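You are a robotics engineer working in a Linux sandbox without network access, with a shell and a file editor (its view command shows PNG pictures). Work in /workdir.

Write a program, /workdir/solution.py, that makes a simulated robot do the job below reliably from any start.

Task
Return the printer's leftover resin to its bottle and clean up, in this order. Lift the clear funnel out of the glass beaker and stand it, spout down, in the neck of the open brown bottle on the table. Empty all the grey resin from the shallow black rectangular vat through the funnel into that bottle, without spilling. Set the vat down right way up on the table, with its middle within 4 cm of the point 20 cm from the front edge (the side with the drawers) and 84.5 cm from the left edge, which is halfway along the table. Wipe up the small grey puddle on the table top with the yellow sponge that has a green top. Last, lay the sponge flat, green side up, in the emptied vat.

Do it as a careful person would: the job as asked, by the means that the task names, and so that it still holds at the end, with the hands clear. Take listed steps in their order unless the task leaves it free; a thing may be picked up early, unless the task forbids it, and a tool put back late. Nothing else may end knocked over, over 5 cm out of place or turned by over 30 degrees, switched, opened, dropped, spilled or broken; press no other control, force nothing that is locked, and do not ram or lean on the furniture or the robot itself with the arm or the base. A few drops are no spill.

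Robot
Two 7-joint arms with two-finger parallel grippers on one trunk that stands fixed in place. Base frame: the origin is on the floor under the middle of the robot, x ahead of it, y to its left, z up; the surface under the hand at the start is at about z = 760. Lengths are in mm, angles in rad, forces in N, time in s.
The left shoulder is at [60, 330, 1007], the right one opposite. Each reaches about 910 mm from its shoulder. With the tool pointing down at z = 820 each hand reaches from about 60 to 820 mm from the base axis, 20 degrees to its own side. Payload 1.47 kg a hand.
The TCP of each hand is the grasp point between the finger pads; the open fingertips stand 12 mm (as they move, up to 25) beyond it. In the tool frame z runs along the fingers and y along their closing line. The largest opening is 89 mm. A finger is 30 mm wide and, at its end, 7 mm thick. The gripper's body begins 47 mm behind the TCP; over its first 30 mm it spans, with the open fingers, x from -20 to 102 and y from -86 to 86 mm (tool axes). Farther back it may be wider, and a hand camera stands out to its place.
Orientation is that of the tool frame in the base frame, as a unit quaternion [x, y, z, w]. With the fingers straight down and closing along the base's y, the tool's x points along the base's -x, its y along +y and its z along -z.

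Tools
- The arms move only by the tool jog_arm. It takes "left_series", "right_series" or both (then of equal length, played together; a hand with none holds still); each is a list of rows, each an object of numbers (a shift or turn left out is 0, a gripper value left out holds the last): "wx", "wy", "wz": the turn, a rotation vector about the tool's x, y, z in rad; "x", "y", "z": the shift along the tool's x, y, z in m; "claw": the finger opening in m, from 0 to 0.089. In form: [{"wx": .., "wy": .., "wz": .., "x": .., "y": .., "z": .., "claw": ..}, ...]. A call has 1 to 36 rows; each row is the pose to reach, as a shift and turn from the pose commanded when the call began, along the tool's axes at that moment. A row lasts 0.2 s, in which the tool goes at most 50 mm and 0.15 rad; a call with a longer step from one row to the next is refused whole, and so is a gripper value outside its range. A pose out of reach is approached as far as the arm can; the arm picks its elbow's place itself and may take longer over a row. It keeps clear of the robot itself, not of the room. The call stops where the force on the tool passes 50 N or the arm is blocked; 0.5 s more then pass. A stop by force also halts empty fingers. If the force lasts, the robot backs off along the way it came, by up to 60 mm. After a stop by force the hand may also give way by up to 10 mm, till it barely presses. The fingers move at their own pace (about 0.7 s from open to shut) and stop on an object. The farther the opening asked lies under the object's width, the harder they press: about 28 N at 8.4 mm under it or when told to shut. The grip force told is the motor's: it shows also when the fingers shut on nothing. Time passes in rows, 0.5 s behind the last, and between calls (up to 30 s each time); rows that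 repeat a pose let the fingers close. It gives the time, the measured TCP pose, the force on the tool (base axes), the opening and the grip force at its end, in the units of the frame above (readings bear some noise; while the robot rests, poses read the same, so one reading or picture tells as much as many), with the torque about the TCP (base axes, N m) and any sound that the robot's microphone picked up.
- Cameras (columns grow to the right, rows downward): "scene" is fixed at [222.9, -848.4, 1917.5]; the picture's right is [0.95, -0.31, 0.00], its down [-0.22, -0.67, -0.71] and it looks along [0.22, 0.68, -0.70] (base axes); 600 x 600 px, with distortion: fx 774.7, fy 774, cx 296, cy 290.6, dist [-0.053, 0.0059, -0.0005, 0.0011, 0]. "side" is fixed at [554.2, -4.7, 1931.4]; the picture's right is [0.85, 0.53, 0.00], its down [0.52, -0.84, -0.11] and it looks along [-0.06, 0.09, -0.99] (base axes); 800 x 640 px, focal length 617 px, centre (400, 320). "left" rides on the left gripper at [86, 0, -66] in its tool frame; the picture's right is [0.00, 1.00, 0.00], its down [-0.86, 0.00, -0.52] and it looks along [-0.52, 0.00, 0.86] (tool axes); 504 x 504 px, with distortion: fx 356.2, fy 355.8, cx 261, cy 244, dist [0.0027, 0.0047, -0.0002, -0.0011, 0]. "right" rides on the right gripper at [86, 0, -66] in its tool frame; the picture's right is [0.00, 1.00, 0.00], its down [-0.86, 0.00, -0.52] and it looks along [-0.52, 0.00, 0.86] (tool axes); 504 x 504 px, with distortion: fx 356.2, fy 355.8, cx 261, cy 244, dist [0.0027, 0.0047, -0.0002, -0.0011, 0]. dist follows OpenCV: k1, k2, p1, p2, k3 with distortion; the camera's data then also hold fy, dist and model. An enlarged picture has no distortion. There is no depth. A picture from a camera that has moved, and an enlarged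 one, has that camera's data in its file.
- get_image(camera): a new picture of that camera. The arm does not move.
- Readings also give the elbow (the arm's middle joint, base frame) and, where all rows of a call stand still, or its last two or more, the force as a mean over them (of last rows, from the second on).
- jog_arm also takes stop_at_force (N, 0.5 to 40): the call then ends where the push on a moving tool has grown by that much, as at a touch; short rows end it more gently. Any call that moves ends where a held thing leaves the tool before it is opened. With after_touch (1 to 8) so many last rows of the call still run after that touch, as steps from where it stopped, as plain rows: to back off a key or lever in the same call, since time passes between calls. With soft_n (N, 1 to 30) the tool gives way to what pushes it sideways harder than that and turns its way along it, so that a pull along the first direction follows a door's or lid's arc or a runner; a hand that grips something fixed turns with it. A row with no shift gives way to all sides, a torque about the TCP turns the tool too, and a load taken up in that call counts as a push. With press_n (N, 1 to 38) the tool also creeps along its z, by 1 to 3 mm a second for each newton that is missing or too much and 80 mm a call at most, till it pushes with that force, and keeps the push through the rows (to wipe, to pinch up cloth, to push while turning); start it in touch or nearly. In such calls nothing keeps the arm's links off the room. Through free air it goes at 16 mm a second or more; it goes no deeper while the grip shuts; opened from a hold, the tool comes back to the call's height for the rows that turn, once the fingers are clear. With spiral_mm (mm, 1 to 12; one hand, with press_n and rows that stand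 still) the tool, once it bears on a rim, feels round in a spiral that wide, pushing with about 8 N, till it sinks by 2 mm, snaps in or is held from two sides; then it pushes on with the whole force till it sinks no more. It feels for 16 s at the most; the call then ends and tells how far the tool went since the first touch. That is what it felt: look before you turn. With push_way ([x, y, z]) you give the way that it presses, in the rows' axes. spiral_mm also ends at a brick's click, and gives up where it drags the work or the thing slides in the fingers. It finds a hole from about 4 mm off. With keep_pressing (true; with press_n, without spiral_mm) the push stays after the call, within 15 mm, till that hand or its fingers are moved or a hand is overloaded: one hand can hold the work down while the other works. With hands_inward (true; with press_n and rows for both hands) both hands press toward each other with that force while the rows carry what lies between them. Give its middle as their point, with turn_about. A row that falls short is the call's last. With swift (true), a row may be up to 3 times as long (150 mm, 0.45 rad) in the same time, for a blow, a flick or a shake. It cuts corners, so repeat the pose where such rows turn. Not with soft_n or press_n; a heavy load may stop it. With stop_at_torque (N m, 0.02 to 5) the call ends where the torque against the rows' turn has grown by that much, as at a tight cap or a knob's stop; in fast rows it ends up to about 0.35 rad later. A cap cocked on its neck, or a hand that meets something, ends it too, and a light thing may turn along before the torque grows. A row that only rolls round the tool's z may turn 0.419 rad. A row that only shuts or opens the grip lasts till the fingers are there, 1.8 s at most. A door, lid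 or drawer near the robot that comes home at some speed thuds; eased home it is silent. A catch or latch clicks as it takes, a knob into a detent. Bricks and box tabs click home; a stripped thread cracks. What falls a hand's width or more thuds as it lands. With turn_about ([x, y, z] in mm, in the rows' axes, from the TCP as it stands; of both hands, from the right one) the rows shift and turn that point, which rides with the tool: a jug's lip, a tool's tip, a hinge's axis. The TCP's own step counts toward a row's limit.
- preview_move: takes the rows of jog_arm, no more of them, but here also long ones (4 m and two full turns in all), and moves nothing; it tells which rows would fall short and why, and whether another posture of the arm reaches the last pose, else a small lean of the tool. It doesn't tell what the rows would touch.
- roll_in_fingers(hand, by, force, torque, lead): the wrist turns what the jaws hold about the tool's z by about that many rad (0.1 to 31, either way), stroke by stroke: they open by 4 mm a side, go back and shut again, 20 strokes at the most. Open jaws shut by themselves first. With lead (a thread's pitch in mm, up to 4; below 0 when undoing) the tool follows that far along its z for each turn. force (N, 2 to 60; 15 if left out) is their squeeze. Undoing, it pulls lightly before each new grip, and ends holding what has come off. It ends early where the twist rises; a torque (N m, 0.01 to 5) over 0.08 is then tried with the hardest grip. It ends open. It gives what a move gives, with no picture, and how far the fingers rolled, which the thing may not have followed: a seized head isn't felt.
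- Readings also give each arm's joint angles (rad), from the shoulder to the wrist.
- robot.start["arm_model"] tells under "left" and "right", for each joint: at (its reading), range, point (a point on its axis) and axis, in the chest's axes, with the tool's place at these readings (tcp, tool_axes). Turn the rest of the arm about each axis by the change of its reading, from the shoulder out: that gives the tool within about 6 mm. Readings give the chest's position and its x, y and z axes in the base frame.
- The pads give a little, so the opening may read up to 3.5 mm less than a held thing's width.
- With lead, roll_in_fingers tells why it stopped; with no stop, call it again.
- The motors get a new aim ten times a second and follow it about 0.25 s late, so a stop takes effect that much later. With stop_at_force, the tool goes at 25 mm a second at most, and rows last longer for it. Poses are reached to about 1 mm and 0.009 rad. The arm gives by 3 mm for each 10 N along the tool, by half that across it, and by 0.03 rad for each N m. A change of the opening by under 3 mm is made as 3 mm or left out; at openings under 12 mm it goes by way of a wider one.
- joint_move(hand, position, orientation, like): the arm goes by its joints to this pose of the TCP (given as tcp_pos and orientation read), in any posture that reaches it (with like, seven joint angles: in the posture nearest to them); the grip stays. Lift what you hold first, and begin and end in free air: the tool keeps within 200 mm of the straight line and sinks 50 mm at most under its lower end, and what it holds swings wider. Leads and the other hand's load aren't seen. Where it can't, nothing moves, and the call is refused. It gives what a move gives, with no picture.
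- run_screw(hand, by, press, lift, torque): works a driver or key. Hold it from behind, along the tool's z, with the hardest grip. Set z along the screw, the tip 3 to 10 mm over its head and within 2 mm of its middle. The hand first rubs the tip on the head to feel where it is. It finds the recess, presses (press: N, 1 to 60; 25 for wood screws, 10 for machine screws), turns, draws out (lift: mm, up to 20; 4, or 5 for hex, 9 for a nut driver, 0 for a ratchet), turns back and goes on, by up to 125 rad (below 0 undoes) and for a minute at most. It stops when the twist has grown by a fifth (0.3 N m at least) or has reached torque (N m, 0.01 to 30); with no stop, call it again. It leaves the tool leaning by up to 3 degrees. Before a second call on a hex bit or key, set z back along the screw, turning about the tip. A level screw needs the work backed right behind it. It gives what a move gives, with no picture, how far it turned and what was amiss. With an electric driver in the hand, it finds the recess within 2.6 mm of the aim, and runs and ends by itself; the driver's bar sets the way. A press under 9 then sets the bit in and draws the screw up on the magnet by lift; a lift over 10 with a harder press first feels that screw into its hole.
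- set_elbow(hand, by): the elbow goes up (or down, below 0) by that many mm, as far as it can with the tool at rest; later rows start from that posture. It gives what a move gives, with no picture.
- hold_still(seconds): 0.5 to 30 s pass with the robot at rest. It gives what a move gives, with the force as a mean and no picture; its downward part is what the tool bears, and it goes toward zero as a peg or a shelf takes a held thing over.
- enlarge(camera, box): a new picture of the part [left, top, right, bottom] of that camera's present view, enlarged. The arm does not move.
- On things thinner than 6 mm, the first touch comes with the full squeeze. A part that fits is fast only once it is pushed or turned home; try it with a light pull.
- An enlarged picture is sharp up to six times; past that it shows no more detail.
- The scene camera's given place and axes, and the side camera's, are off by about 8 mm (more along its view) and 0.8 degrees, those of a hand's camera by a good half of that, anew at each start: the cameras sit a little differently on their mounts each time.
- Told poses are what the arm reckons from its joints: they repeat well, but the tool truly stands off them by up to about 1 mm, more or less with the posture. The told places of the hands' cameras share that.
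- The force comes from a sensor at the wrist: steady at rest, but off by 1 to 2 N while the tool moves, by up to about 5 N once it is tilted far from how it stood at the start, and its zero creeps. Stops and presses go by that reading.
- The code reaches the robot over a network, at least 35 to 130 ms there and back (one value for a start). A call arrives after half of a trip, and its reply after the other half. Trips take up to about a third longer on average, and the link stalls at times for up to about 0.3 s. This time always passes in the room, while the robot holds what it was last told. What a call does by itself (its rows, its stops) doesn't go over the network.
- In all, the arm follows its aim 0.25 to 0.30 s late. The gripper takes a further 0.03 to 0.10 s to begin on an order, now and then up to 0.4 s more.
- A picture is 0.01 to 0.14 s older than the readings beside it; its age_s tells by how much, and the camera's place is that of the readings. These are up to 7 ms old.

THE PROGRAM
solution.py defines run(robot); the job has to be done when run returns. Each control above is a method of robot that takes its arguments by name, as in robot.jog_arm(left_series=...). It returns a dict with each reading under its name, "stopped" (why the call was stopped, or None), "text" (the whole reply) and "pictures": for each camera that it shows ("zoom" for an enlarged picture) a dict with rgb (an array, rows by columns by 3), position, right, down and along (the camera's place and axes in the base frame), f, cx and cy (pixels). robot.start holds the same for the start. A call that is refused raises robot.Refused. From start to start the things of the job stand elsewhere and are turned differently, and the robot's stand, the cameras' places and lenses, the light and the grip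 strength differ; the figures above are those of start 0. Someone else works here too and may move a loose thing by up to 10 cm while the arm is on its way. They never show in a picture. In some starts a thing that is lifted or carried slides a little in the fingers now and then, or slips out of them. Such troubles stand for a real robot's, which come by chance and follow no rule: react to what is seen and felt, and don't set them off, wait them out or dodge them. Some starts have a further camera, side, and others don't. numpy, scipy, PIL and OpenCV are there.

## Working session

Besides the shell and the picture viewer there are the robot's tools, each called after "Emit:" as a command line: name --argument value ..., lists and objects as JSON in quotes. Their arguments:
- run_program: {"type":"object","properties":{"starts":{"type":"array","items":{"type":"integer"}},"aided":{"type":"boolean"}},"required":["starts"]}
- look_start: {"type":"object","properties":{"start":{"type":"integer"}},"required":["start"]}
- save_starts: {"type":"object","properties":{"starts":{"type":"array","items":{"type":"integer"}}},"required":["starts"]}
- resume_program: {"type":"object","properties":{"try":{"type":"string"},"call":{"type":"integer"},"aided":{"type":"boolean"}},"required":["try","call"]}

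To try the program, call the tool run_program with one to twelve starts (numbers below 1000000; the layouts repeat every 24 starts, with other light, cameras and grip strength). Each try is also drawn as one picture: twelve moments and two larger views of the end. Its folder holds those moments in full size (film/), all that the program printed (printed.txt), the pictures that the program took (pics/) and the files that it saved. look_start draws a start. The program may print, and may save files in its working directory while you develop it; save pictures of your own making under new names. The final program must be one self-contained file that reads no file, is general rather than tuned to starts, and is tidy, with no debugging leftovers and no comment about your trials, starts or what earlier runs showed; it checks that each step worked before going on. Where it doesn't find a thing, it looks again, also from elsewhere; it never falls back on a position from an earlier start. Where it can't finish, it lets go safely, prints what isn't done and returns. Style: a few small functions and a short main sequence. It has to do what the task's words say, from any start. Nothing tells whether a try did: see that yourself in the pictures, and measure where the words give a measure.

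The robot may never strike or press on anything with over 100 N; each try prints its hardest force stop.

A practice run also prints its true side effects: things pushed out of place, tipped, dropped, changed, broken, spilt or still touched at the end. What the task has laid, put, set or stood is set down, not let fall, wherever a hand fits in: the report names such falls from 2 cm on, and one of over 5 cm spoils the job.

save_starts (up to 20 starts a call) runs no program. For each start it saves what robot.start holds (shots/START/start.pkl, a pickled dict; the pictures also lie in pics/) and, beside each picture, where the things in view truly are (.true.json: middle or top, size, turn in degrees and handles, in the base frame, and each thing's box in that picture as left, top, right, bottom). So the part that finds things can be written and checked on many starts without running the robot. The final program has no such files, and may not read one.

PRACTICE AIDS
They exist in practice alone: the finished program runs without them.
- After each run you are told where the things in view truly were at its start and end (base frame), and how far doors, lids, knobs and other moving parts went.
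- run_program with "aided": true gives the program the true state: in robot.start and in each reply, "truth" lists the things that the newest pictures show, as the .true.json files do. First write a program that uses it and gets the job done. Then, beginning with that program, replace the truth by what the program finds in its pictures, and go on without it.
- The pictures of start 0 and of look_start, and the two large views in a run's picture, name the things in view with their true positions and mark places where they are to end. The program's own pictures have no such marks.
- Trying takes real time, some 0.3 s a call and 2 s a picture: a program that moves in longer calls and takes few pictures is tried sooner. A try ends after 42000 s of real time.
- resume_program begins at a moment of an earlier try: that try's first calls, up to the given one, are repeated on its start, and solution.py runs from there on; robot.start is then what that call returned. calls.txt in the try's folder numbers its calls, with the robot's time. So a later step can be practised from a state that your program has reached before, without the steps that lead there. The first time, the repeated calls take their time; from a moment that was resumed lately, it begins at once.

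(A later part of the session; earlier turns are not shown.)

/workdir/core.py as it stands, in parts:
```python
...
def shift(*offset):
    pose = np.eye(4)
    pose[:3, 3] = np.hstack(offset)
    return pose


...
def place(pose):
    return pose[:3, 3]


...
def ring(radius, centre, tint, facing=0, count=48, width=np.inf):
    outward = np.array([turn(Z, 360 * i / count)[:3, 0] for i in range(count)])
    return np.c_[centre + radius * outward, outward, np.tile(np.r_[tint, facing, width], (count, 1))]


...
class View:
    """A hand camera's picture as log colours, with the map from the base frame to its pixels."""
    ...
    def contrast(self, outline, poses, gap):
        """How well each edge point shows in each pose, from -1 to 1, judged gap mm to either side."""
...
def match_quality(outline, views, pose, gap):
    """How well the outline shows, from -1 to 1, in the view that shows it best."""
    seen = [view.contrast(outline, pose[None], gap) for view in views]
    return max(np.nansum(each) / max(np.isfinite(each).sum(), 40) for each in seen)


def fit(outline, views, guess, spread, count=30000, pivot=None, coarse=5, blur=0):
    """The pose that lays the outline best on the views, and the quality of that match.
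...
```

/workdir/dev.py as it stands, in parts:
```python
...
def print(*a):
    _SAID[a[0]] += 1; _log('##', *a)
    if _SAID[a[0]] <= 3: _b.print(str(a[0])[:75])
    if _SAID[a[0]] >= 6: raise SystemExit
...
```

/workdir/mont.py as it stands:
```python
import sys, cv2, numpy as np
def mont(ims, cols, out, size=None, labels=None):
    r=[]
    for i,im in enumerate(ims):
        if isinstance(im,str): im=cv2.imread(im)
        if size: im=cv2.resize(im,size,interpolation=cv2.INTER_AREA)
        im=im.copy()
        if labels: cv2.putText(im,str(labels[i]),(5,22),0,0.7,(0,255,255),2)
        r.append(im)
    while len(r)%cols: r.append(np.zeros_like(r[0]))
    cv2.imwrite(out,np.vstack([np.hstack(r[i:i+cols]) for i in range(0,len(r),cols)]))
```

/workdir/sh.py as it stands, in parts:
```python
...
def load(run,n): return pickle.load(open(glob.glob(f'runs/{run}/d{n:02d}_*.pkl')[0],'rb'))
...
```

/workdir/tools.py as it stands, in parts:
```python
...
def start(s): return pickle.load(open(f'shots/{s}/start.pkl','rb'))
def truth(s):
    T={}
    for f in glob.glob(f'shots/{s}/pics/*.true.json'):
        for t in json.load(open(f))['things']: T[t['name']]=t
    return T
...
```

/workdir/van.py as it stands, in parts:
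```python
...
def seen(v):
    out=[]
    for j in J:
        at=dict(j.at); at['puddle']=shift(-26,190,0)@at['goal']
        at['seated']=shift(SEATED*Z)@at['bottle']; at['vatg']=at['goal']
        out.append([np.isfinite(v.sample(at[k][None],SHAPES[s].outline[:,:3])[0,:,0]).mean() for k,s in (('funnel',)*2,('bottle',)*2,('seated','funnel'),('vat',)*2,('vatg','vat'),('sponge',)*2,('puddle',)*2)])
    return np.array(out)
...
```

Emit:
run_program --starts '[1,25,49,73,61,85,65,62,71,72,79,84]' --aided true

```text
start 1: the program ran to its end; ended at 356 s after 108 calls; force stops 0; side effects: none; picture: runs/019_start1/film.png
truly, at the start (base frame, mm): funnel middle [540.0, 296.0, 831.0], turned -90.0 degrees; resin vat middle [607.0, -162.0, 773.0], turned 162.0 degrees; grey resin bottle middle [783.0, -30.0, 844.0], turned 145.0 degrees; table top top [683.0, -86.0, 760.0], turned -90.0 degrees; sponge middle [684.0, 201.0, 776.0]; vat top [607.0, -162.0, 764.0], turned 162.0 degrees
truly, at the end (base frame, mm): funnel middle [781.0, -34.0, 933.0], turned -118.0 degrees; resin vat middle [484.0, -91.0, 773.0], turned 158.0 degrees; grey resin bottle middle [783.0, -30.0, 844.0], turned 145.0 degrees; table top top [683.0, -86.0, 760.0], turned -90.0 degrees; sponge middle [486.0, -89.0, 778.0]; vat top [484.0, -91.0, 764.0], turned 158.0 degrees; lab beaker middle [540.0, 301.0, 807.0], turned -92.0 degrees; wash tub lid middle [615.0, -362.0, 852.0], turned -90.0 degrees
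truly, parts that move: spray trigger turns from 0 (shut) to 26 (open) degrees: -0 at the start, -0 to -0 on the way, -0 at the end; easel back leg turns from 0 (shut) to 34 (open) degrees: -0 at the start, -0 to -0 on the way, -0 at the end; lamp swing arm turns from 0 (shut) to 80 (open) degrees: 80 at the start, 80 to 80 on the way, 80 at the end; right vat clamp turns from 0 (shut) to 90 (open) degrees: 0 at the start, 0 to 0 on the way, 0 at the end; printer power switch slides from 0 (shut) to 9 (open) mm: -0 at the start, -0 to -0 on the way, -0 at the end; printer print button slides from 0 (shut) to 2 (open) mm: -0 at the start, -0 to -0 on the way, -0 at the end; printer clean button slides from 0 (shut) to 2 (open) mm: -0 at the start, -0 to -0 on the way, -0 at the end; printer home button slides from 0 (shut) to 2 (open) mm: -0 at the start, -0 to -0 on the way, -0 at the end
Done.

start 25: the program ran to its end; ended at 366 s after 111 calls; force stops 0; side effects: none; picture: runs/019_start25/film.png
truly, at the start (base frame, mm): funnel middle [540.0, 296.0, 831.0], turned -90.0 degrees; resin bottle top [783.0, -30.0, 764.0], turned 145.0 degrees; resin vat middle [607.0, -162.0, 773.0], turned 162.0 degrees; grey resin bottle middle [783.0, -30.0, 844.0], turned 145.0 degrees; table top top [683.0, -86.0, 760.0], turned -90.0 degrees; sponge middle [684.0, 201.0, 776.0]; vat top [607.0, -162.0, 764.0], turned 162.0 degrees
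truly, at the end (base frame, mm): funnel middle [781.0, -34.0, 934.0], turned -111.0 degrees; resin vat middle [484.0, -93.0, 773.0], turned 158.0 degrees; grey resin bottle middle [783.0, -30.0, 844.0], turned 145.0 degrees; table top top [683.0, -86.0, 760.0], turned -90.0 degrees; sponge middle [482.0, -95.0, 778.0]; vat top [484.0, -93.0, 764.0], turned 158.0 degrees; wash tub lid middle [615.0, -362.0, 852.0], turned -90.0 degrees; lab beaker middle [540.0, 300.0, 807.0], turned -92.0 degrees
truly, parts that move: spray trigger turns from 0 (shut) to 26 (open) degrees: -0 at the start, -0 to -0 on the way, -0 at the end; left table drawer slides from 0 (shut) to 330 (open) mm: 0 at the start, 0 to 0 on the way, 0 at the end; easel back leg turns from 0 (shut) to 34 (open) degrees: -0 at the start, -0 to -0 on the way, -0 at the end; lamp swing arm turns from 0 (shut) to 80 (open) degrees: 80 at the start, 80 to 80 on the way, 80 at the end; right vat clamp turns from 0 (shut) to 90 (open) degrees: 0 at the start, 0 to 0 on the way, 0 at the end; printer power switch slides from 0 (shut) to 9 (open) mm: -0 at the start, -0 to -0 on the way, -0 at the end; printer print button slides from 0 (shut) to 2 (open) mm: -0 at the start, -0 to -0 on the way, -0 at the end; printer clean button slides from 0 (shut) to 2 (open) mm: -0 at the start, -0 to -0 on the way, -0 at the end
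Done.

start 49: the program ran to its end; ended at 351 s after 108 calls; force stops 0; side effects: none; picture: runs/019_start49/film.png
truly, at the start (base frame, mm): funnel middle [540.0, 295.0, 831.0], turned -90.0 degrees; resin bottle top [783.0, -30.0, 764.0], turned 145.0 degrees; resin vat middle [607.0, -162.0, 773.0], turned 162.0 degrees; grey resin bottle middle [783.0, -30.0, 844.0], turned 145.0 degrees; table top top [682.0, -87.0, 760.0], turned -90.0 degrees; sponge middle [684.0, 201.0, 776.0]; vat top [607.0, -162.0, 764.0], turned 162.0 degrees
truly, at the end (base frame, mm): funnel middle [781.0, -34.0, 934.0], turned -115.0 degrees; resin bottle top [783.0, -30.0, 764.0], turned 145.0 degrees; resin vat middle [482.0, -90.0, 773.0], turned 158.0 degrees; grey resin bottle middle [783.0, -30.0, 844.0], turned 145.0 degrees; table top top [682.0, -87.0, 760.0], turned -90.0 degrees; sponge middle [486.0, -90.0, 778.0]; vat top [482.0, -90.0, 764.0], turned 158.0 degrees; lab beaker middle [540.0, 301.0, 807.0], turned -91.0 degrees; wash tub lid middle [615.0, -362.0, 852.0], turned -90.0 degrees
truly, parts that move: spray trigger turns from 0 (shut) to 26 (open) degrees: -0 at the start, -0 to -0 on the way, -0 at the end; left table drawer slides from 0 (shut) to 330 (open) mm: 0 at the start, 0 to 0 on the way, 0 at the end; easel back leg turns from 0 (shut) to 34 (open) degrees: -0 at the start, -0 to -0 on the way, -0 at the end; lamp swing arm turns from 0 (shut) to 80 (open) degrees: 80 at the start, 80 to 80 on the way, 80 at the end; printer power switch slides from 0 (shut) to 9 (open) mm: -0 at the start, -0 to -0 on the way, -0 at the end; middle table drawer slides from 0 (shut) to 330 (open) mm: 0 at the start, 0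 to 0 on the way, 0 at the end; printer print button slides from 0 (shut) to 2 (open) mm: -0 at the start, -0 to -0 on the way, -0 at the end; printer clean button slides from 0 (shut) to 2 (open) mm: -0 at the start, -0 to -0 on the way, -0 at the end
Done.

start 73: the program ran to its end; ended at 394 s after 115 calls; force stops 0; side effects: none; picture: runs/019_start73/film.png
truly, at the start (base frame, mm): funnel middle [540.0, 295.0, 831.0], turned -90.0 degrees; resin bottle top [783.0, -30.0, 764.0], turned 145.0 degrees; resin vat middle [607.0, -162.0, 773.0], turned 162.0 degrees; grey resin bottle middle [783.0, -30.0, 844.0], turned 145.0 degrees; table top top [682.0, -87.0, 760.0], turned -90.0 degrees; sponge middle [684.0, 201.0, 776.0]; vat top [607.0, -162.0, 764.0], turned 162.0 degrees
truly, at the end (base frame, mm): funnel middle [781.0, -34.0, 934.0], turned -117.0 degrees; resin vat middle [482.0, -86.0, 773.0], turned 158.0 degrees; grey resin bottle middle [783.0, -30.0, 844.0], turned 145.0 degrees; table top top [682.0, -87.0, 760.0], turned -90.0 degrees; sponge middle [481.0, -86.0, 778.0]; vat top [482.0, -86.0, 764.0], turned 158.0 degrees; lab beaker middle [539.0, 302.0, 807.0], turned -90.0 degrees; wash tub lid middle [615.0, -362.0, 852.0], turned -90.0 degrees
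truly, parts that move: spray trigger turns from 0 (shut) to 26 (open) degrees: -0 at the start, -0 to -0 on the way, -0 at the end; easel back leg turns from 0 (shut) to 34 (open) degrees: -0 at the start, -0 to -0 on the way, -0 at the end; lamp swing arm turns from 0 (shut) to 80 (open) degrees: 80 at the start, 80 to 80 on the way, 80 at the end; printer power switch slides from 0 (shut) to 9 (open) mm: -0 at the start, -0 to -0 on the way, -0 at the end; lamp button slides from 0 (shut) to 2 (open) mm: -0 at the start, -0 to -0 on the way, -0 at the end; printer print button slides from 0 (shut) to 2 (open) mm: -0 at the start, -0 to -0 on the way, -0 at the end; printer clean button slides from 0 (shut) to 2 (open) mm: -0 at the start, -0 to -0 on the way, -0 at the end; printer home button slides from 0 (shut) to 2 (open) mm: -0 at the start, -0 to -0 on the way, -0 at the end
Looking again: stopped in row 30 (left hand): the held thing left the tool;
Done.

start 61: the program ran to its end; ended at 397 s after 118 calls; force stops 0; side effects: none; picture: runs/019_start61/film.png
truly, at the start (base frame, mm): funnel middle [540.0, 245.0, 831.0], turned -90.0 degrees; resin bottle top [785.0, -86.0, 764.0], turned -59.0 degrees; resin vat middle [533.0, -231.0, 773.0], turned -3.0 degrees; grey resin bottle middle [785.0, -86.0, 844.0], turned -59.0 degrees; table top top [682.0, -137.0, 760.0], turned -90.0 degrees; sponge middle [406.0, 213.0, 776.0]; vat top [533.0, -231.0, 764.0], turned -3.0 degrees
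truly, at the end (base frame, mm): funnel middle [781.0, -88.0, 933.0], turned -149.0 degrees; resin bottle top [785.0, -86.0, 764.0], turned -59.0 degrees; resin vat middle [481.0, -140.0, 773.0], turned -24.0 degrees; grey resin bottle middle [785.0, -86.0, 844.0], turned -59.0 degrees; table top top [682.0, -137.0, 760.0], turned -90.0 degrees; sponge middle [483.0, -141.0, 778.0]; vat top [481.0, -140.0, 764.0], turned -24.0 degrees; wash tub lid middle [615.0, -412.0, 852.0], turned -90.0 degrees
truly, parts that move: printer print button slides from 0 (shut) to 2 (open) mm: -0 at the start, -0 to -0 on the way, -0 at the end; printer clean button slides from 0 (shut) to 2 (open) mm: -0 at the start, -0 to -0 on the way, -0 at the end; printer home button slides from 0 (shut) to 2 (open) mm: -0 at the start, -0 to -0 on the way, -0 at the end; easel back leg turns from 0 (shut) to 34 (open) degrees: -0 at the start, -0 to -0 on the way, -0 at the end; spray trigger turns from 0 (shut) to 26 (open) degrees: -0 at the start, -0 to -0 on the way, -0 at the end; lamp swing arm turns from 0 (shut) to 80 (open) degrees: 80 at the start, 80 to 80 on the way, 80 at the end; right vat clamp turns from 0 (shut) to 90 (open) degrees: 0 at the start, 0 to 0 on the way, 0 at the end; printer power switch slides from 0 (shut) to 9 (open) mm: -0 at the start, -0 to -0 on the way, -0 at the end
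Looking again: stopped in row 36 (left hand): the held thing left the tool;
Done.

start 85: the program ran to its end; ended at 355 s after 111 calls; force stops 0; side effects: none; picture: runs/019_start85/film.png
truly, at the start (base frame, mm): funnel middle [540.0, 245.0, 831.0], turned -90.0 degrees; resin vat middle [533.0, -231.0, 773.0], turned -3.0 degrees; grey resin bottle middle [785.0, -86.0, 844.0], turned -59.0 degrees; table top top [682.0, -137.0, 760.0], turned -90.0 degrees; sponge middle [406.0, 213.0, 776.0]; vat top [533.0, -231.0, 764.0], turned -3.0 degrees
truly, at the end (base frame, mm): funnel middle [783.0, -90.0, 933.0], turned -117.0 degrees; resin vat middle [486.0, -136.0, 773.0], turned -24.0 degrees; grey resin bottle middle [785.0, -86.0, 844.0], turned -59.0 degrees; table top top [682.0, -137.0, 760.0], turned -90.0 degrees; sponge middle [493.0, -132.0, 778.0]; vat top [486.0, -136.0, 764.0], turned -24.0 degrees; wash tub lid middle [615.0, -412.0, 852.0], turned -90.0 degrees
truly, parts that move: left table drawer slides from 0 (shut) to 330 (open) mm: 0 at the start, 0 to 0 on the way, 0 at the end; easel back leg turns from 0 (shut) to 34 (open) degrees: -0 at the start, -0 to -0 on the way, -0 at the end; spray trigger turns from 0 (shut) to 26 (open) degrees: -0 at the start, -0 to -0 on the way, -0 at the end; lamp swing arm turns from 0 (shut) to 80 (open) degrees: 80 at the start, 80 to 80 on the way, 80 at the end; right vat clamp turns from 0 (shut) to 90 (open) degrees: 0 at the start, 0 to 0 on the way, 0 at the end; printer power switch slides from 0 (shut) to 9 (open) mm: -0 at the start, -0 to -0 on the way, -0 at the end; middle table drawer slides from 0 (shut) to 330 (open) mm: 0 at the start, 0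 to 0 on the way, 0 at the end
Done.

start 65: the program ran to its end; ended at 420 s after 126 calls; force stops 0; side effects: none; picture: runs/019_start65/film.png
truly, at the start (base frame, mm): funnel middle [490.0, 245.0, 831.0], turned -90.0 degrees; resin vat middle [513.0, -183.0, 773.0], turned 175.0 degrees; grey resin bottle middle [669.0, 134.0, 844.0], turned -180.0 degrees; table top top [632.0, -137.0, 760.0], turned -90.0 degrees; sponge middle [556.0, 140.0, 776.0]; vat top [513.0, -183.0, 764.0], turned 175.0 degrees
truly, at the end (base frame, mm): funnel middle [669.0, 129.0, 934.0], turned -96.0 degrees; resin vat middle [436.0, -140.0, 773.0], turned 155.0 degrees; grey resin bottle middle [669.0, 134.0, 844.0], turned -180.0 degrees; table top top [632.0, -137.0, 760.0], turned -90.0 degrees; sponge middle [439.0, -140.0, 778.0]; vat top [436.0, -140.0, 764.0], turned 155.0 degrees; wash tub lid middle [565.0, -412.0, 852.0], turned -90.0 degrees; alcohol wash tub middle [565.0, -412.0, 802.0], turned -90.0 degrees; lab beaker middle [489.0, 251.0, 807.0], turned -94.0 degrees; printed plaque middle [653.0, 541.0, 844.0], turned -121.0 degrees
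truly, parts that move: spray trigger turns from 0 (shut) to 26 (open) degrees: -0 at the start, -0 to -0 on the way, -0 at the end; lamp swing arm turns from 0 (shut) to 80 (open) degrees: 80 at the start, 80 to 80 on the way, 80 at the end; easel back leg turns from 0 (shut) to 34 (open) degrees: -0 at the start, -0 to -0 on the way, -0 at the end; printer power switch slides from 0 (shut) to 9 (open) mm: -0 at the start, -0 to -0 on the way, -0 at the end; printer print button slides from 0 (shut) to 2 (open) mm: -0 at the start, -0 to -0 on the way, -0 at the end; printer clean button slides from 0 (shut) to 2 (open) mm: -0 at the start, -0 to -0 on the way, -0 at the end; right vat clamp turns from 0 (shut) to 90 (open) degrees: 0 at the start, 0 to 0 on the way, 0 at the end; printer home button slides from 0 (shut) to 2 (open) mm: -0 at the start, -0 to -0 on the way, -0 at the end
Looking again: the sponge is not to be seen where it should be
Done.

start 62: the program ran to its end; ended at 405 s after 122 calls; force stops 0; side effects: none; picture: runs/019_start62/film.png
truly, at the start (base frame, mm): funnel middle [540.0, 245.0, 831.0], turned -90.0 degrees; resin vat middle [531.0, -209.0, 773.0], turned -149.0 degrees; grey resin bottle middle [723.0, 97.0, 844.0], turned 178.0 degrees; table top top [682.0, -137.0, 760.0], turned -90.0 degrees; sponge middle [618.0, 131.0, 776.0]; vat top [531.0, -209.0, 764.0], turned -149.0 degrees
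truly, at the end (base frame, mm): funnel middle [722.0, 92.0, 934.0], turned -99.0 degrees; resin vat middle [483.0, -140.0, 773.0], turned 157.0 degrees; grey resin bottle middle [723.0, 97.0, 844.0], turned 178.0 degrees; table top top [682.0, -137.0, 760.0], turned -90.0 degrees; sponge middle [483.0, -142.0, 778.0]; vat top [483.0, -140.0, 764.0], turned 157.0 degrees; wash tub lid middle [615.0, -412.0, 852.0], turned -90.0 degrees
truly, parts that move: left table drawer slides from 0 (shut) to 330 (open) mm: 0 at the start, 0 to 0 on the way, 0 at the end; printer clean button slides from 0 (shut) to 2 (open) mm: -0 at the start, -0 to -0 on the way, -0 at the end; printer print button slides from 0 (shut) to 2 (open) mm: -0 at the start, -0 to -0 on the way, -0 at the end; printer power switch slides from 0 (shut) to 9 (open) mm: -0 at the start, -0 to -0 on the way, -0 at the end; middle table drawer slides from 0 (shut) to 330 (open) mm: 0 at the start, 0 to 0 on the way, 0 at the end; spray trigger turns from 0 (shut) to 26 (open) degrees: -0 at the start, -0 to -0 on the way, -0 at the end
Looking again: stopped in row 27 (left hand): the held thing left the tool;
Done.

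start 71: the program ran to its end; ended at 370 s after 114 calls; force stops 0; side effects: none; picture: runs/019_start71/film.png
truly, at the start (base frame, mm): funnel middle [490.0, 296.0, 831.0], turned -90.0 degrees; resin bottle top [689.0, 209.0, 764.0], turned -98.0 degrees; resin vat middle [545.0, -132.0, 773.0], turned -162.0 degrees; grey resin bottle middle [689.0, 209.0, 844.0], turned -98.0 degrees; table top top [633.0, -86.0, 760.0], turned -90.0 degrees; sponge middle [570.0, 198.0, 776.0]; vat top [545.0, -132.0, 764.0], turned -162.0 degrees; lamp swing arm middle [732.0, -320.0, 1241.0], turned to 80.0 degrees (shut 0.0, open 80.0); lab beaker middle [490.0, 302.0, 807.0], turned -90.0 degrees
truly, at the end (base frame, mm): funnel middle [688.0, 205.0, 934.0], turned -106.0 degrees; resin bottle top [689.0, 209.0, 764.0], turned -98.0 degrees; resin vat middle [433.0, -86.0, 773.0], turned 156.0 degrees; grey resin bottle middle [689.0, 209.0, 844.0], turned -98.0 degrees; table top top [633.0, -86.0, 760.0], turned -90.0 degrees; sponge middle [438.0, -86.0, 778.0]; vat top [433.0, -86.0, 764.0], turned 156.0 degrees; wash tub lid middle [565.0, -362.0, 852.0], turned -90.0 degrees; lab beaker middle [489.0, 302.0, 807.0], turned -90.0 degrees; alcohol wash tub middle [565.0, -362.0, 802.0], turned -90.0 degrees
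truly, parts that move: lamp swing arm turns from 0 (shut) to 80 (open) degrees: 80 at the start, 80 to 80 on the way, 80 at the end; spray trigger turns from 0 (shut) to 26 (open) degrees: -0 at the start, -0 to -0 on the way, -0 at the end; printer up button slides from 0 (shut) to 2 (open) mm: -0 at the start, -0 to -0 on the way, -0 at the end; printer home button slides from 0 (shut) to 2 (open) mm: -0 at the start, -0 to -0 on the way, -0 at the end; printer clean button slides from 0 (shut) to 2 (open) mm: -0 at the start, -0 to -0 on the way, -0 at the end; printer power switch slides from 0 (shut) to 9 (open) mm: -0 at the start, -0 to -0 on the way, -0 at the end; printer print button slides from 0 (shut) to 2 (open) mm: -0 at the start, -0 to -0 on the way, -0 at the end; right vat clamp turns from 0 (shut) to 90 (open) degrees: 0 at the start, 0 to 0 on the way, 0 at the end
Done.

start 72: the program ran to its end; ended at 611 s after 180 calls; force stops 0; side effects: none; picture: runs/019_start72/film.png
truly, at the start (base frame, mm): funnel middle [540.0, 245.0, 831.0], turned -90.0 degrees; resin vat middle [605.0, -210.0, 773.0], turned 143.0 degrees; grey resin bottle middle [723.0, 97.0, 844.0], turned 178.0 degrees; table top top [682.0, -137.0, 760.0], turned -90.0 degrees; sponge middle [381.0, 175.0, 776.0]; vat top [605.0, -210.0, 764.0], turned 143.0 degrees
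truly, at the end (base frame, mm): funnel middle [723.0, 92.0, 933.0], turned -92.0 degrees; resin vat middle [483.0, -144.0, 773.0], turned 155.0 degrees; grey resin bottle middle [723.0, 97.0, 844.0], turned 178.0 degrees; table top top [682.0, -137.0, 760.0], turned -90.0 degrees; sponge middle [480.0, -143.0, 778.0]; vat top [483.0, -144.0, 764.0], turned 155.0 degrees; wash tub lid middle [615.0, -412.0, 852.0], turned -90.0 degrees
truly, parts that move: printer up button slides from 0 (shut) to 2 (open) mm: -0 at the start, -0 to -0 on the way, -0 at the end; printer home button slides from 0 (shut) to 2 (open) mm: -0 at the start, -0 to -0 on the way, -0 at the end; right vat clamp turns from 0 (shut) to 90 (open) degrees: 0 at the start, 0 to 0 on the way, 0 at the end; printer power switch slides from 0 (shut) to 9 (open) mm: -0 at the start, -0 to -0 on the way, -0 at the end; printer print button slides from 0 (shut) to 2 (open) mm: -0 at the start, -0 to -0 on the way, -0 at the end; spray trigger turns from 0 (shut) to 26 (open) degrees: -0 at the start, -0 to -0 on the way, -0 at the end; lamp button slides from 0 (shut) to 2 (open) mm: -0 at the start, -0 to -0 on the way, -0 at the end; lamp swing arm turns from 0 (shut) to 80 (open) degrees: 80 at the start, 80 to 80 on the way, 80 at the end
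Looking again: the vat has slid in the fingers
Looking again: stopped in row 8 (left hand): the held thing left the tool; 
Looking again: the left arm fell short
Done.

start 79: the program ran to its end; ended at 365 s after 113 calls; force stops 0; side effects: none; picture: runs/019_start79/film.png
truly, at the start (base frame, mm): funnel middle [440.0, 245.0, 831.0], turned -90.0 degrees; resin bottle top [610.0, 158.0, 764.0], turned -106.0 degrees; resin vat middle [495.0, -201.0, 773.0], turned 44.0 degrees; grey resin bottle middle [610.0, 158.0, 844.0], turned -106.0 degrees; table top top [582.0, -137.0, 760.0], turned -90.0 degrees; sponge middle [459.0, 30.0, 776.0]; vat top [495.0, -201.0, 764.0], turned 44.0 degrees; lamp swing arm middle [682.0, -370.0, 1241.0], turned to 80.0 degrees (shut 0.0, open 80.0)
truly, at the end (base frame, mm): funnel middle [610.0, 154.0, 934.0], turned -94.0 degrees; resin bottle top [610.0, 158.0, 764.0], turned -106.0 degrees; resin vat middle [385.0, -138.0, 773.0], turned 152.0 degrees; grey resin bottle middle [610.0, 158.0, 844.0], turned -106.0 degrees; table top top [582.0, -137.0, 760.0], turned -90.0 degrees; sponge middle [387.0, -140.0, 778.0]; vat top [385.0, -138.0, 764.0], turned 152.0 degrees; wash tub lid middle [515.0, -412.0, 852.0], turned -90.0 degrees; alcohol wash tub middle [515.0, -412.0, 802.0], turned -90.0 degrees; printed plaque middle [603.0, 541.0, 844.0], turned -121.0 degrees; spray trigger middle [621.0, -366.0, 924.0], turned to -0.0 degrees (shut 0.0, open 26.0); small easel middle [602.0, 542.0, 821.0], turned -121.0 degrees; lab beaker middle [440.0, 252.0, 807.0], turned -90.0 degrees; clean paper towel middle [535.0, -628.0, 760.0], its own corners [[436.0, -526.0, 760.0], [444.0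, -736.0, 760.0], [633.0, -730.0, 760.0], [626.0, -520.0, 760.0]], 100% lying open
truly, parts that move: lamp swing arm turns from 0 (shut) to 80 (open) degrees: 80 at the start, 80 to 80 on the way, 80 at the end; easel back leg turns from 0 (shut) to 34 (open) degrees: -0 at the start, -0 to -0 on the way, -0 at the end; spray trigger turns from 0 (shut) to 26 (open) degrees: -0 at the start, -0 to -0 on the way, -0 at the end; right vat clamp turns from 0 (shut) to 90 (open) degrees: 0 at the start, 0 to 0 on the way, 0 at the end; left table drawer slides from 0 (shut) to 330 (open) mm: 0 at the start, 0 to 0 on the way, 0 at the end; printer power switch slides from 0 (shut) to 9 (open) mm: -0 at the start, -0 to -0 on the way, -0 at the end; printer clean button slides from 0 (shut) to 2 (open) mm: -0 at the start, -0 to -0 on the way, -0 at the end; middle table drawer slides from 0 (shut) to 330 (open) mm: 0 at the start, 0 to 0 on the way, 0 at the end
Done.

start 84: the program ran to its end; ended at 362 s after 108 calls; force stops 0; side effects: none; picture: runs/019_start84/film.png
truly, at the start (base frame, mm): funnel middle [540.0, 295.0, 831.0], turned -90.0 degrees; resin bottle top [723.0, 147.0, 764.0], turned 178.0 degrees; resin vat middle [568.0, -179.0, 773.0], turned -21.0 degrees; grey resin bottle middle [723.0, 147.0, 844.0], turned 178.0 degrees; table top top [682.0, -87.0, 760.0], turned -90.0 degrees; sponge middle [424.0, 322.0, 776.0]; vat top [568.0, -179.0, 764.0], turned -21.0 degrees
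truly, at the end (base frame, mm): funnel middle [722.0, 142.0, 934.0], turned -105.0 degrees; resin vat middle [486.0, -90.0, 773.0], turned -22.0 degrees; grey resin bottle middle [723.0, 147.0, 844.0], turned 178.0 degrees; table top top [682.0, -87.0, 760.0], turned -90.0 degrees; sponge middle [487.0, -87.0, 778.0]; vat top [486.0, -90.0, 764.0], turned -22.0 degrees; wash tub lid middle [615.0, -362.0, 852.0], turned -90.0 degrees; lab beaker middle [541.0, 300.0, 807.0], turned -94.0 degrees
truly, parts that move: spray trigger turns from 0 (shut) to 26 (open) degrees: -0 at the start, -0 to -0 on the way, -0 at the end; left table drawer slides from 0 (shut) to 330 (open) mm: 0 at the start, 0 to 0 on the way, 0 at the end; easel back leg turns from 0 (shut) to 34 (open) degrees: -0 at the start, -0 to -0 on the way, -0 at the end; right vat clamp turns from 0 (shut) to 90 (open) degrees: 0 at the start, 0 to 0 on the way, 0 at the end; printer power switch slides from 0 (shut) to 9 (open) mm: -0 at the start, -0 to -0 on the way, -0 at the end; printer print button slides from 0 (shut) to 2 (open) mm: -0 at the start, -0 to -0 on the way, -0 at the end; middle table drawer slides from 0 (shut) to 330 (open) mm: 0 at the start, 0 to 0 on the way, 0 at the end; lamp swing arm turns from 0 (shut) to 80 (open) degrees: 80 at the start, 80 to 80 on the way, 80 at the end
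Done.
```

```bash
cd /workdir; grep -c 'leant' runs/019*/log.txt | grep -v ':0'; grep -c joint_move runs/019*/calls.txt | grep -v ':0'; for s in 73 61 62; do echo == $s; grep -B3 -A9 '^## ' runs/019_start$s/log.txt | grep -v 'cal \[' | sed 's/q\[[^]]*\]//' | cut -c1-150; done; echo == 72; grep -B4 -A4 '^## L' runs/019_start72/log.txt | cut -c1-230
```

```text
runs/019_start25/calls.txt:1
runs/019_start65/calls.txt:1
runs/019_start71/calls.txt:1
runs/019_start72/calls.txt:1
== 73
look 26 drains 
  l 242.2 [ 694   14 1046] w8.2 g26.5 F[ 0.7  0.  -2.6]  
  l 248.6 [486 -31 962] w0.0 g21.8 F[ 0.7 -0.1  0.5]  ['heard: thud', 'stopped in row 30 (left hand): the held thing left the tool; the commanded pose
## Looking again: stopped in row 30 (left hand): the held thing left the tool; the commanded pose is now the measured one
  l 250.2 [486 -31 962] w28.1 g0.1 F[ 0.5 -0.1  0.4]  
  l 251.9 [477 -28 970] w28.1 g0.1 F[0.8 0.1 0.5]  
  l 253.3 [477 -28 970] w42.1 g0.0 F[0.7 0.1 0.3]  
  l 255.6 [ 435  -10 1008] w42.1 g0.0 F[0.5 0.1 0.4]  
  l 260.5 [ 269  521 1077] w42.1 g0.0 F[ 0.2 -0.1  0. ]  
  l 264.8 [ 480  229 1128] w88.9 g0.0 F[ 0.6 -0.2  0.4]  
look 27 survey res[482 -86 773] t0
  l 267.7 [ 310  320 1150] w88.9 g0.1 F[ 0.5 -0.3  0.3]  
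--
    fit locate vat [483. -86. 760.] yaw-22 tilt0 q0.64 d [3. 1. 0.] ERR [ 1. -0.  0.]
  r 393.9 [ 270 -520 1078] w88.5 g0.2 F[ 0.9  1.3 -1.1]  
## Done.
== 61
look 26 drains 
  l 241.1 [ 700  -35 1043] w8.0 g20.9 F[-0.3  0.1 -3.3]  
  l 248.8 [487 -86 910] w0.0 g16.9 F[-0.5 -0.4  0.2]  ['stopped in row 36 (left hand): the held thing left the tool; the commanded pose is now the mea
## Looking again: stopped in row 36 (left hand): the held thing left the tool; the commanded pose is now the measured one
  l 250.4 [487 -86 910] w28.0 g0.1 F[-0.7 -0.2  0.2]  
  l 252.2 [479 -82 918] w28.0 g0.1 F[-0.1 -0.3  0.1]  
  l 253.6 [479 -82 918] w41.9 g0.0 F[-0.2 -0.3  0.2]  
  l 255.9 [437 -63 956] w41.9 g0.1 F[-0.2  0.   0.3]  
  l 261.3 [ 271  520 1077] w41.9 g0.2 F[-0.4 -0.2 -0.1]  
  l 265.5 [ 480  230 1130] w88.8 g0.1 F[-0.2 -0.3  0.1]  
look 27 survey res[ 481 -140  773] t0
  l 268.4 [ 310  320 1149] w88.8 g0.1 F[-0.4 -0.2  0.3]  
--
    fit locate vat [ 481. -139.  760.] yaw-24 tilt0 q0.77 d [-3.  1.  0.] ERR [0. 1. 0.]
  l 397.3 [ 270  519 1079] w88.8 g0.0 F[-0.1 -0.6  0.1]  
## Done.
== 62
look 27 drains 
  l 245.8 [ 626  128 1042] w8.1 g23.6 F[-0.5  0.1 -1.6]  
  l 251.7 [ 484  -88 1037] w0.0 g19.4 F[-0.2  0.2  1.1]  ['heard: thud', 'stopped in row 27 (left hand): the held thing left the tool; the commanded p
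## Looking again: stopped in row 27 (left hand): the held thing left the tool; the commanded pose is now the measured one
  l 253.9 [ 483  -87 1037] w28.1 g0.1 F[-0.4 -0.1  1.3]  
  l 255.5 [ 475  -83 1045] w28.1 g0.1 F[ 0.  -0.3  1.3]  
  l 257.0 [ 475  -83 1045] w42.1 g0.1 F[-0.3 -0.1  1.4]  
  l 259.3 [ 432  -64 1083] w42.1 g0.1 F[-0.4  0.1  1.5]  
  l 264.4 [ 271  520 1077] w42.1 g0.0 F[-0.2  0.1  0.2]  
  l 268.6 [ 482  230 1129] w88.8 g0.0 F[-0.4  0.3  1.3]  
look 28 survey res[ 483 -140  773] t0
  l 271.6 [ 310  320 1150] w88.8 g0.1 F[-0.3 -0.1  1. ]  
--
    fit locate vat [ 482. -140.  760.] yaw-23 tilt0 q0.72 d [-1.  1.  0.] ERR [-1.  0.  0.]
  l 405.1 [ 268  520 1075] w88.8 g0.0 F[-0.2 -0.6  0.6]  
## Done.
== 72
    fit vat_slide vat [ 605. -211.  879.] yaw-37 tilt0 q0.82 d [ 1. -2. -1.] ERR [-1. -0. -1.]
  l 153.2 [ 484  -90 1045] w7.9 g28.4 F[ 0.2 -0.4 -4. ] q[ 0.1  0.   0.7  2.  -0.7  0.6  1. ] 
look 16 check_vat_grip res[ 482 -144 1013] t3
    fit vat_slide vat [ 481. -144. 1000.] yaw-19 tilt3 q0.74 d [-0. -1. -8.] ERR [-1.  0.  0.]
## Looking again: the vat has slid in the fingers
  l 158.8 [488 -91 867] w7.9 g28.0 F[ 0.2  0.1 -3.6] q[ 0.2  0.4  0.6  2.1 -1.5  0.4  1.7] 
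  l 162.1 [489 -90 816] w7.9 g28.1 F[ 0.2  0.1 -4.3] q[ 0.3  0.5  0.5  2.  -1.8  0.4  1.9] 
  l 165.3 [488 -92 804] w7.9 g28.1 F[ 0.5 -0.1 -2.7] q[ 0.3  0.5  0.5  2.  -1.8  0.4  1.9] ['stopped in row 13 (left hand): the force on the tool changed by as much as was asked; the commanded pose now l']
  l 167.0 [488 -92 804] w27.5 g0.1 F[ 0.4 -0.1 -0.5] q[ 0.3  0.5  0.5  2.  -1.8  0.4  1.9] 
--
look 24 approach 
    fit locate vat [ 482. -143.  760.] yaw-24 tilt0 q0.72 d [0. 2. 0.] ERR [-1.  2.  0.]
  l 255.8 [491 -94 798] w7.9 g27.8 F[ 0.5  0.4 -0.1] q[ 0.4  0.6  0.4  2.  -1.3  0.4  1.4] 
  l 257.8 [491 -93 818] w0.0 g22.3 F[ 0.6 -0.1 -0.6] q[ 0.3  0.5  0.4  2.  -1.2  0.4  1.3] ['stopped in row 8 (left hand): the held thing left the tool; the commanded pose is now the measured one']
## Looking again: stopped in row 8 (left hand): the held thing left the tool; the commanded pose is now the measured one
  l 259.2 [491 -93 818] w28.1 g0.0 F[ 0.6 -0.3 -0.4] q[ 0.3  0.5  0.4  2.  -1.2  0.4  1.3] 
  l 261.1 [485 -91 829] w28.1 g0.1 F[ 0.2 -0.1 -0.3] q[ 0.3  0.5  0.5  2.  -1.2  0.4  1.3] 
  l 262.5 [485 -91 829] w41.9 g0.0 F[ 0.1 -0.2 -0.3] q[ 0.3  0.5  0.5  2.  -1.2  0.4  1.3] 
  l 264.8 [458 -78 880] w41.9 g0.1 F[ 0.3 -0.3 -0.3] q[ 0.2  0.3  0.6  2.2 -1.   0.4  1.2] 
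--
  l 471.4 [ 450 -184  802] w27.5 g0.0 F[ 0.3 -0.2 -0.2] q[-1.1 -1.7  1.6  1.8  1.8  1.1 -0.2] 
  l 473.0 [ 444 -182  812] w27.5 g0.0 F[ 0.3 -0.2 -0.5] q[-1.  -1.6  1.6  1.8  1.7  1.  -0.2] 
  l 474.5 [ 444 -182  812] w41.6 g0.1 F[ 0.3 -0.1 -0.4] q[-1.  -1.6  1.6  1.8  1.7  1.  -0.2] 
  l 475.3 [ 443 -181  814] w41.6 g0.1 F[ 0.5 -0.4 -0.4] q[-1.  -1.6  1.6  1.8  1.7  1.  -0.2] ["left hand out of reach, approached as far as the arm can: row 1 (row 1: the arm would meet the robot's body; s"]
## Looking again: the left arm fell short
  l 478.0 [ 425 -101 1053] w41.6 g0.0 F[ 0.3  0.4 -0.1] q[-1.  -1.4  1.1  1.9  1.3  1.4 -0.1] ["left hand out of reach, approached as far as the arm can: row 10 (row 10: the arm would meet the robot's body;"]
  l 481.1 [  90  620 1077] w41.6 g0.0 F[ 0.1 -0.5 -0.6] q[-0.6 -1.1 -0.5  2.5 -0.6  1.4  0.6] 
  l 483.8 [ 270  520 1078] w41.6 g0.1 F[ 0.2 -0.7 -0.6] q[-0.2 -1.1 -0.3  2.6 -0.4  1.3  0.4] 
  l 488.2 [ 440  181 1151] w88.7 g0.1 F[ 0.3  0.3 -0.2] q[ 0.4 -0.8 -0.1  2.6 -0.1  0.6  0.1] 
```

```bash
cd /workdir && grep -v '^  [lr] ' runs/019_start65/log.txt | grep -B9 -A1 '## L' | cut -c1-130;  grep -h 'grey [0-9]' runs/019*/log.txt | tr -d '\n'
```

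```text
look 31 look_past_sponge spo[ 262   81 1101] tNone
    grey 5068
look 32 look_past_sponge spo[ 412 -138 1091] tNone
    grey 0
look 33 look_past_sponge spo[ 360 -179 1101] tNone
    fit locate vat [ 436. -139.  760.] yaw-26 tilt0 q0.71 d [0. 0. 0.] ERR [0. 1. 0.]
look 34 put spo[ 439 -140  778] tNone
    cal [-1.  -0.8  1.3] q0.83
    fit locate sponge [ 436. -139.  761.] yaw154 tilt0 q0.36 d [-0. -0.  1.] ERR [-3.  1. -1.]
## Looking again: the sponge is not to be seen where it should be
look 35 survey 
    grey 0    grey 0    grey 0    grey 1704    grey 0    grey 1508    grey 108    grey 8    grey 5068    grey 0    grey 1516    grey 44    grey 0    grey 0    grey 2256    grey 0    grey 8    grey 1952    grey 0
```

```bash
cd /workdir && ls shots | sort -n | tr '\n' ' '; cat > lamp2.py <<'E'
from core import *
from tools import start,truth
import os,time
np.set_printoptions(precision=0,suppress=True)
ol=ring(185,0,-3*BLUE,count=240)
for n in sorted(map(int,os.listdir('shots'))):
    T=np.array(truth(n)['table top']['top']); t=np.array([T[0]+80,T[1]-230,1208])
    P=start(n)['pictures']; views=[View(P[c]) for c in ('scene','side') if c in P]; t0=time.time()
    F,q=fit(ol,views,shift(700,-350,1208),(300,350,0,0,0,0),10000,coarse=12,blur=5)
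    print(n,len(views),place(F)-t,'q%.2f'%q,[int(np.isfinite(v.contrast(ol,F[None],5)).sum()) for v in views],'true q%.2f'%match_quality(ol,views,shift(t),12),'%.1fs'%(time.time()-t0),flush=True)
E
python lamp2.py; python - <<'E'
import glob,pickle,numpy as np,re
from tools import truth
for run in sorted(glob.glob('/workdir/runs/01[5-9]_start*')):
    n=int(run.split('start')[1])%24; L=truth(n); seen={}
    for f in sorted(glob.glob(run+'/d0[1-8]*.pkl')): seen.update(pickle.load(open(f,'rb'))['truth'])
    for k in ('funnel','resin vat','grey resin bottle','sponge'):
        d=np.linalg.norm(np.array(seen[k]['centre'])-L[k]['centre'])
        if d>4: print(run,k,d)
E
```

```text
0 1 2 3 4 5 6 7 8 9 10 11 12 13 14 15 16 17 18 19 20 21 22 23 24 25 26 27 28 29 30 31 32 33 34 35 36 37 38 39 0 2 [  6. -25.   0.] q0.92 [114, 32] true q0.81 0.9s
1 2 [ 5. 24.  0.] q0.60 [208, 98] true q0.97 0.8s
2 2 [-0.  1.  0.] q0.95 [71, 76] true q0.96 0.9s
3 2 [-7. -2.  0.] q0.99 [62, 53] true q1.00 0.9s
4 2 [-6.  3.  0.] q0.92 [0, 68] true q0.96 1.0s
5 2 [-3. -6.  0.] q0.97 [80, 80] true q0.94 0.9s
6 2 [-4. -5.  0.] q0.82 [93, 56] true q0.88 0.9s
7 2 [ 9. 10.  0.] q0.91 [86, 48] true q0.92 1.0s
8 2 [ -3. -23.   0.] q1.00 [74, 30] true q0.62 0.8s
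9 2 [-10.  -6.   0.] q0.94 [84, 54] true q0.99 0.8s
10 2 [  6. -25.   0.] q0.45 [240, 60] true q0.51 0.6s
11 2 [ 1. 14.  0.] q0.99 [79, 39] true q0.82 0.9s
12 2 [-6. -1.  0.] q0.83 [139, 82] true q0.83 0.8s
13 2 [-3. -3.  0.] q0.84 [101, 86] true q0.94 0.9s
14 2 [-14.   5.   0.] q0.98 [92, 78] true q0.89 0.9s
15 2 [ -6. -30.   0.] q0.74 [152, 49] true q0.68 0.9s
16 2 [ 0. -4.  0.] q0.85 [70, 60] true q0.83 1.0s
17 2 [-10.  37.   0.] q0.34 [234, 67] true q0.70 0.8s
18 2 [-7. 12.  0.] q0.92 [40, 77] true q0.75 1.0s
19 2 [5. 2. 0.] q0.94 [90, 47] true q0.98 0.7s
20 2 [-12.  20.   0.] q0.93 [57, 0] true q0.34 0.8s
21 2 [ 4. -1.  0.] q0.74 [89, 61] true q0.93 0.8s
22 2 [ -6. -11.   0.] q0.77 [78, 32] true q0.79 0.8s
23 2 [-31.  36.   0.] q0.57 [240, 83] true q0.71 0.7s
24 2 [-0.  3.  0.] q0.94 [240, 59] true q0.97 0.6s
25 2 [ -3. -11.   0.] q0.67 [129, 88] true q0.88 0.8s
26 2 [-1.  3.  0.] q0.78 [54, 71] true q0.91 0.9s
27 2 [-11.   7.   0.] q0.69 [38, 141] true q0.55 0.9s
28 2 [-13.   6.   0.] q0.80 [121, 54] true q0.80 1.0s
29 2 [-17.   6.   0.] q0.96 [80, 81] true q0.73 0.9s
30 2 [-8.  6.  0.] q0.99 [84, 29] true q0.99 1.0s
31 2 [-52. 197.   0.] q0.43 [124, 240] true q0.83 0.8s
32 2 [ 6. 34.  0.] q0.70 [133, 39] true q0.29 0.9s
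33 2 [  2. -21.   0.] q0.87 [102, 67] true q0.80 0.7s
34 2 [ 7. -3.  0.] q0.99 [77, 74] true q0.99 0.9s
35 2 [2. 0. 0.] q0.96 [45, 76] true q1.00 0.9s
36 2 [-16. -16.   0.] q0.99 [92, 76] true q0.82 0.8s
37 2 [ -8. -14.   0.] q0.80 [116, 92] true q0.98 0.8s
38 2 [13.  7.  0.] q0.94 [61, 42] true q0.91 0.9s
39 2 [1. 5. 0.] q0.89 [89, 63] true q0.95 0.8s
```

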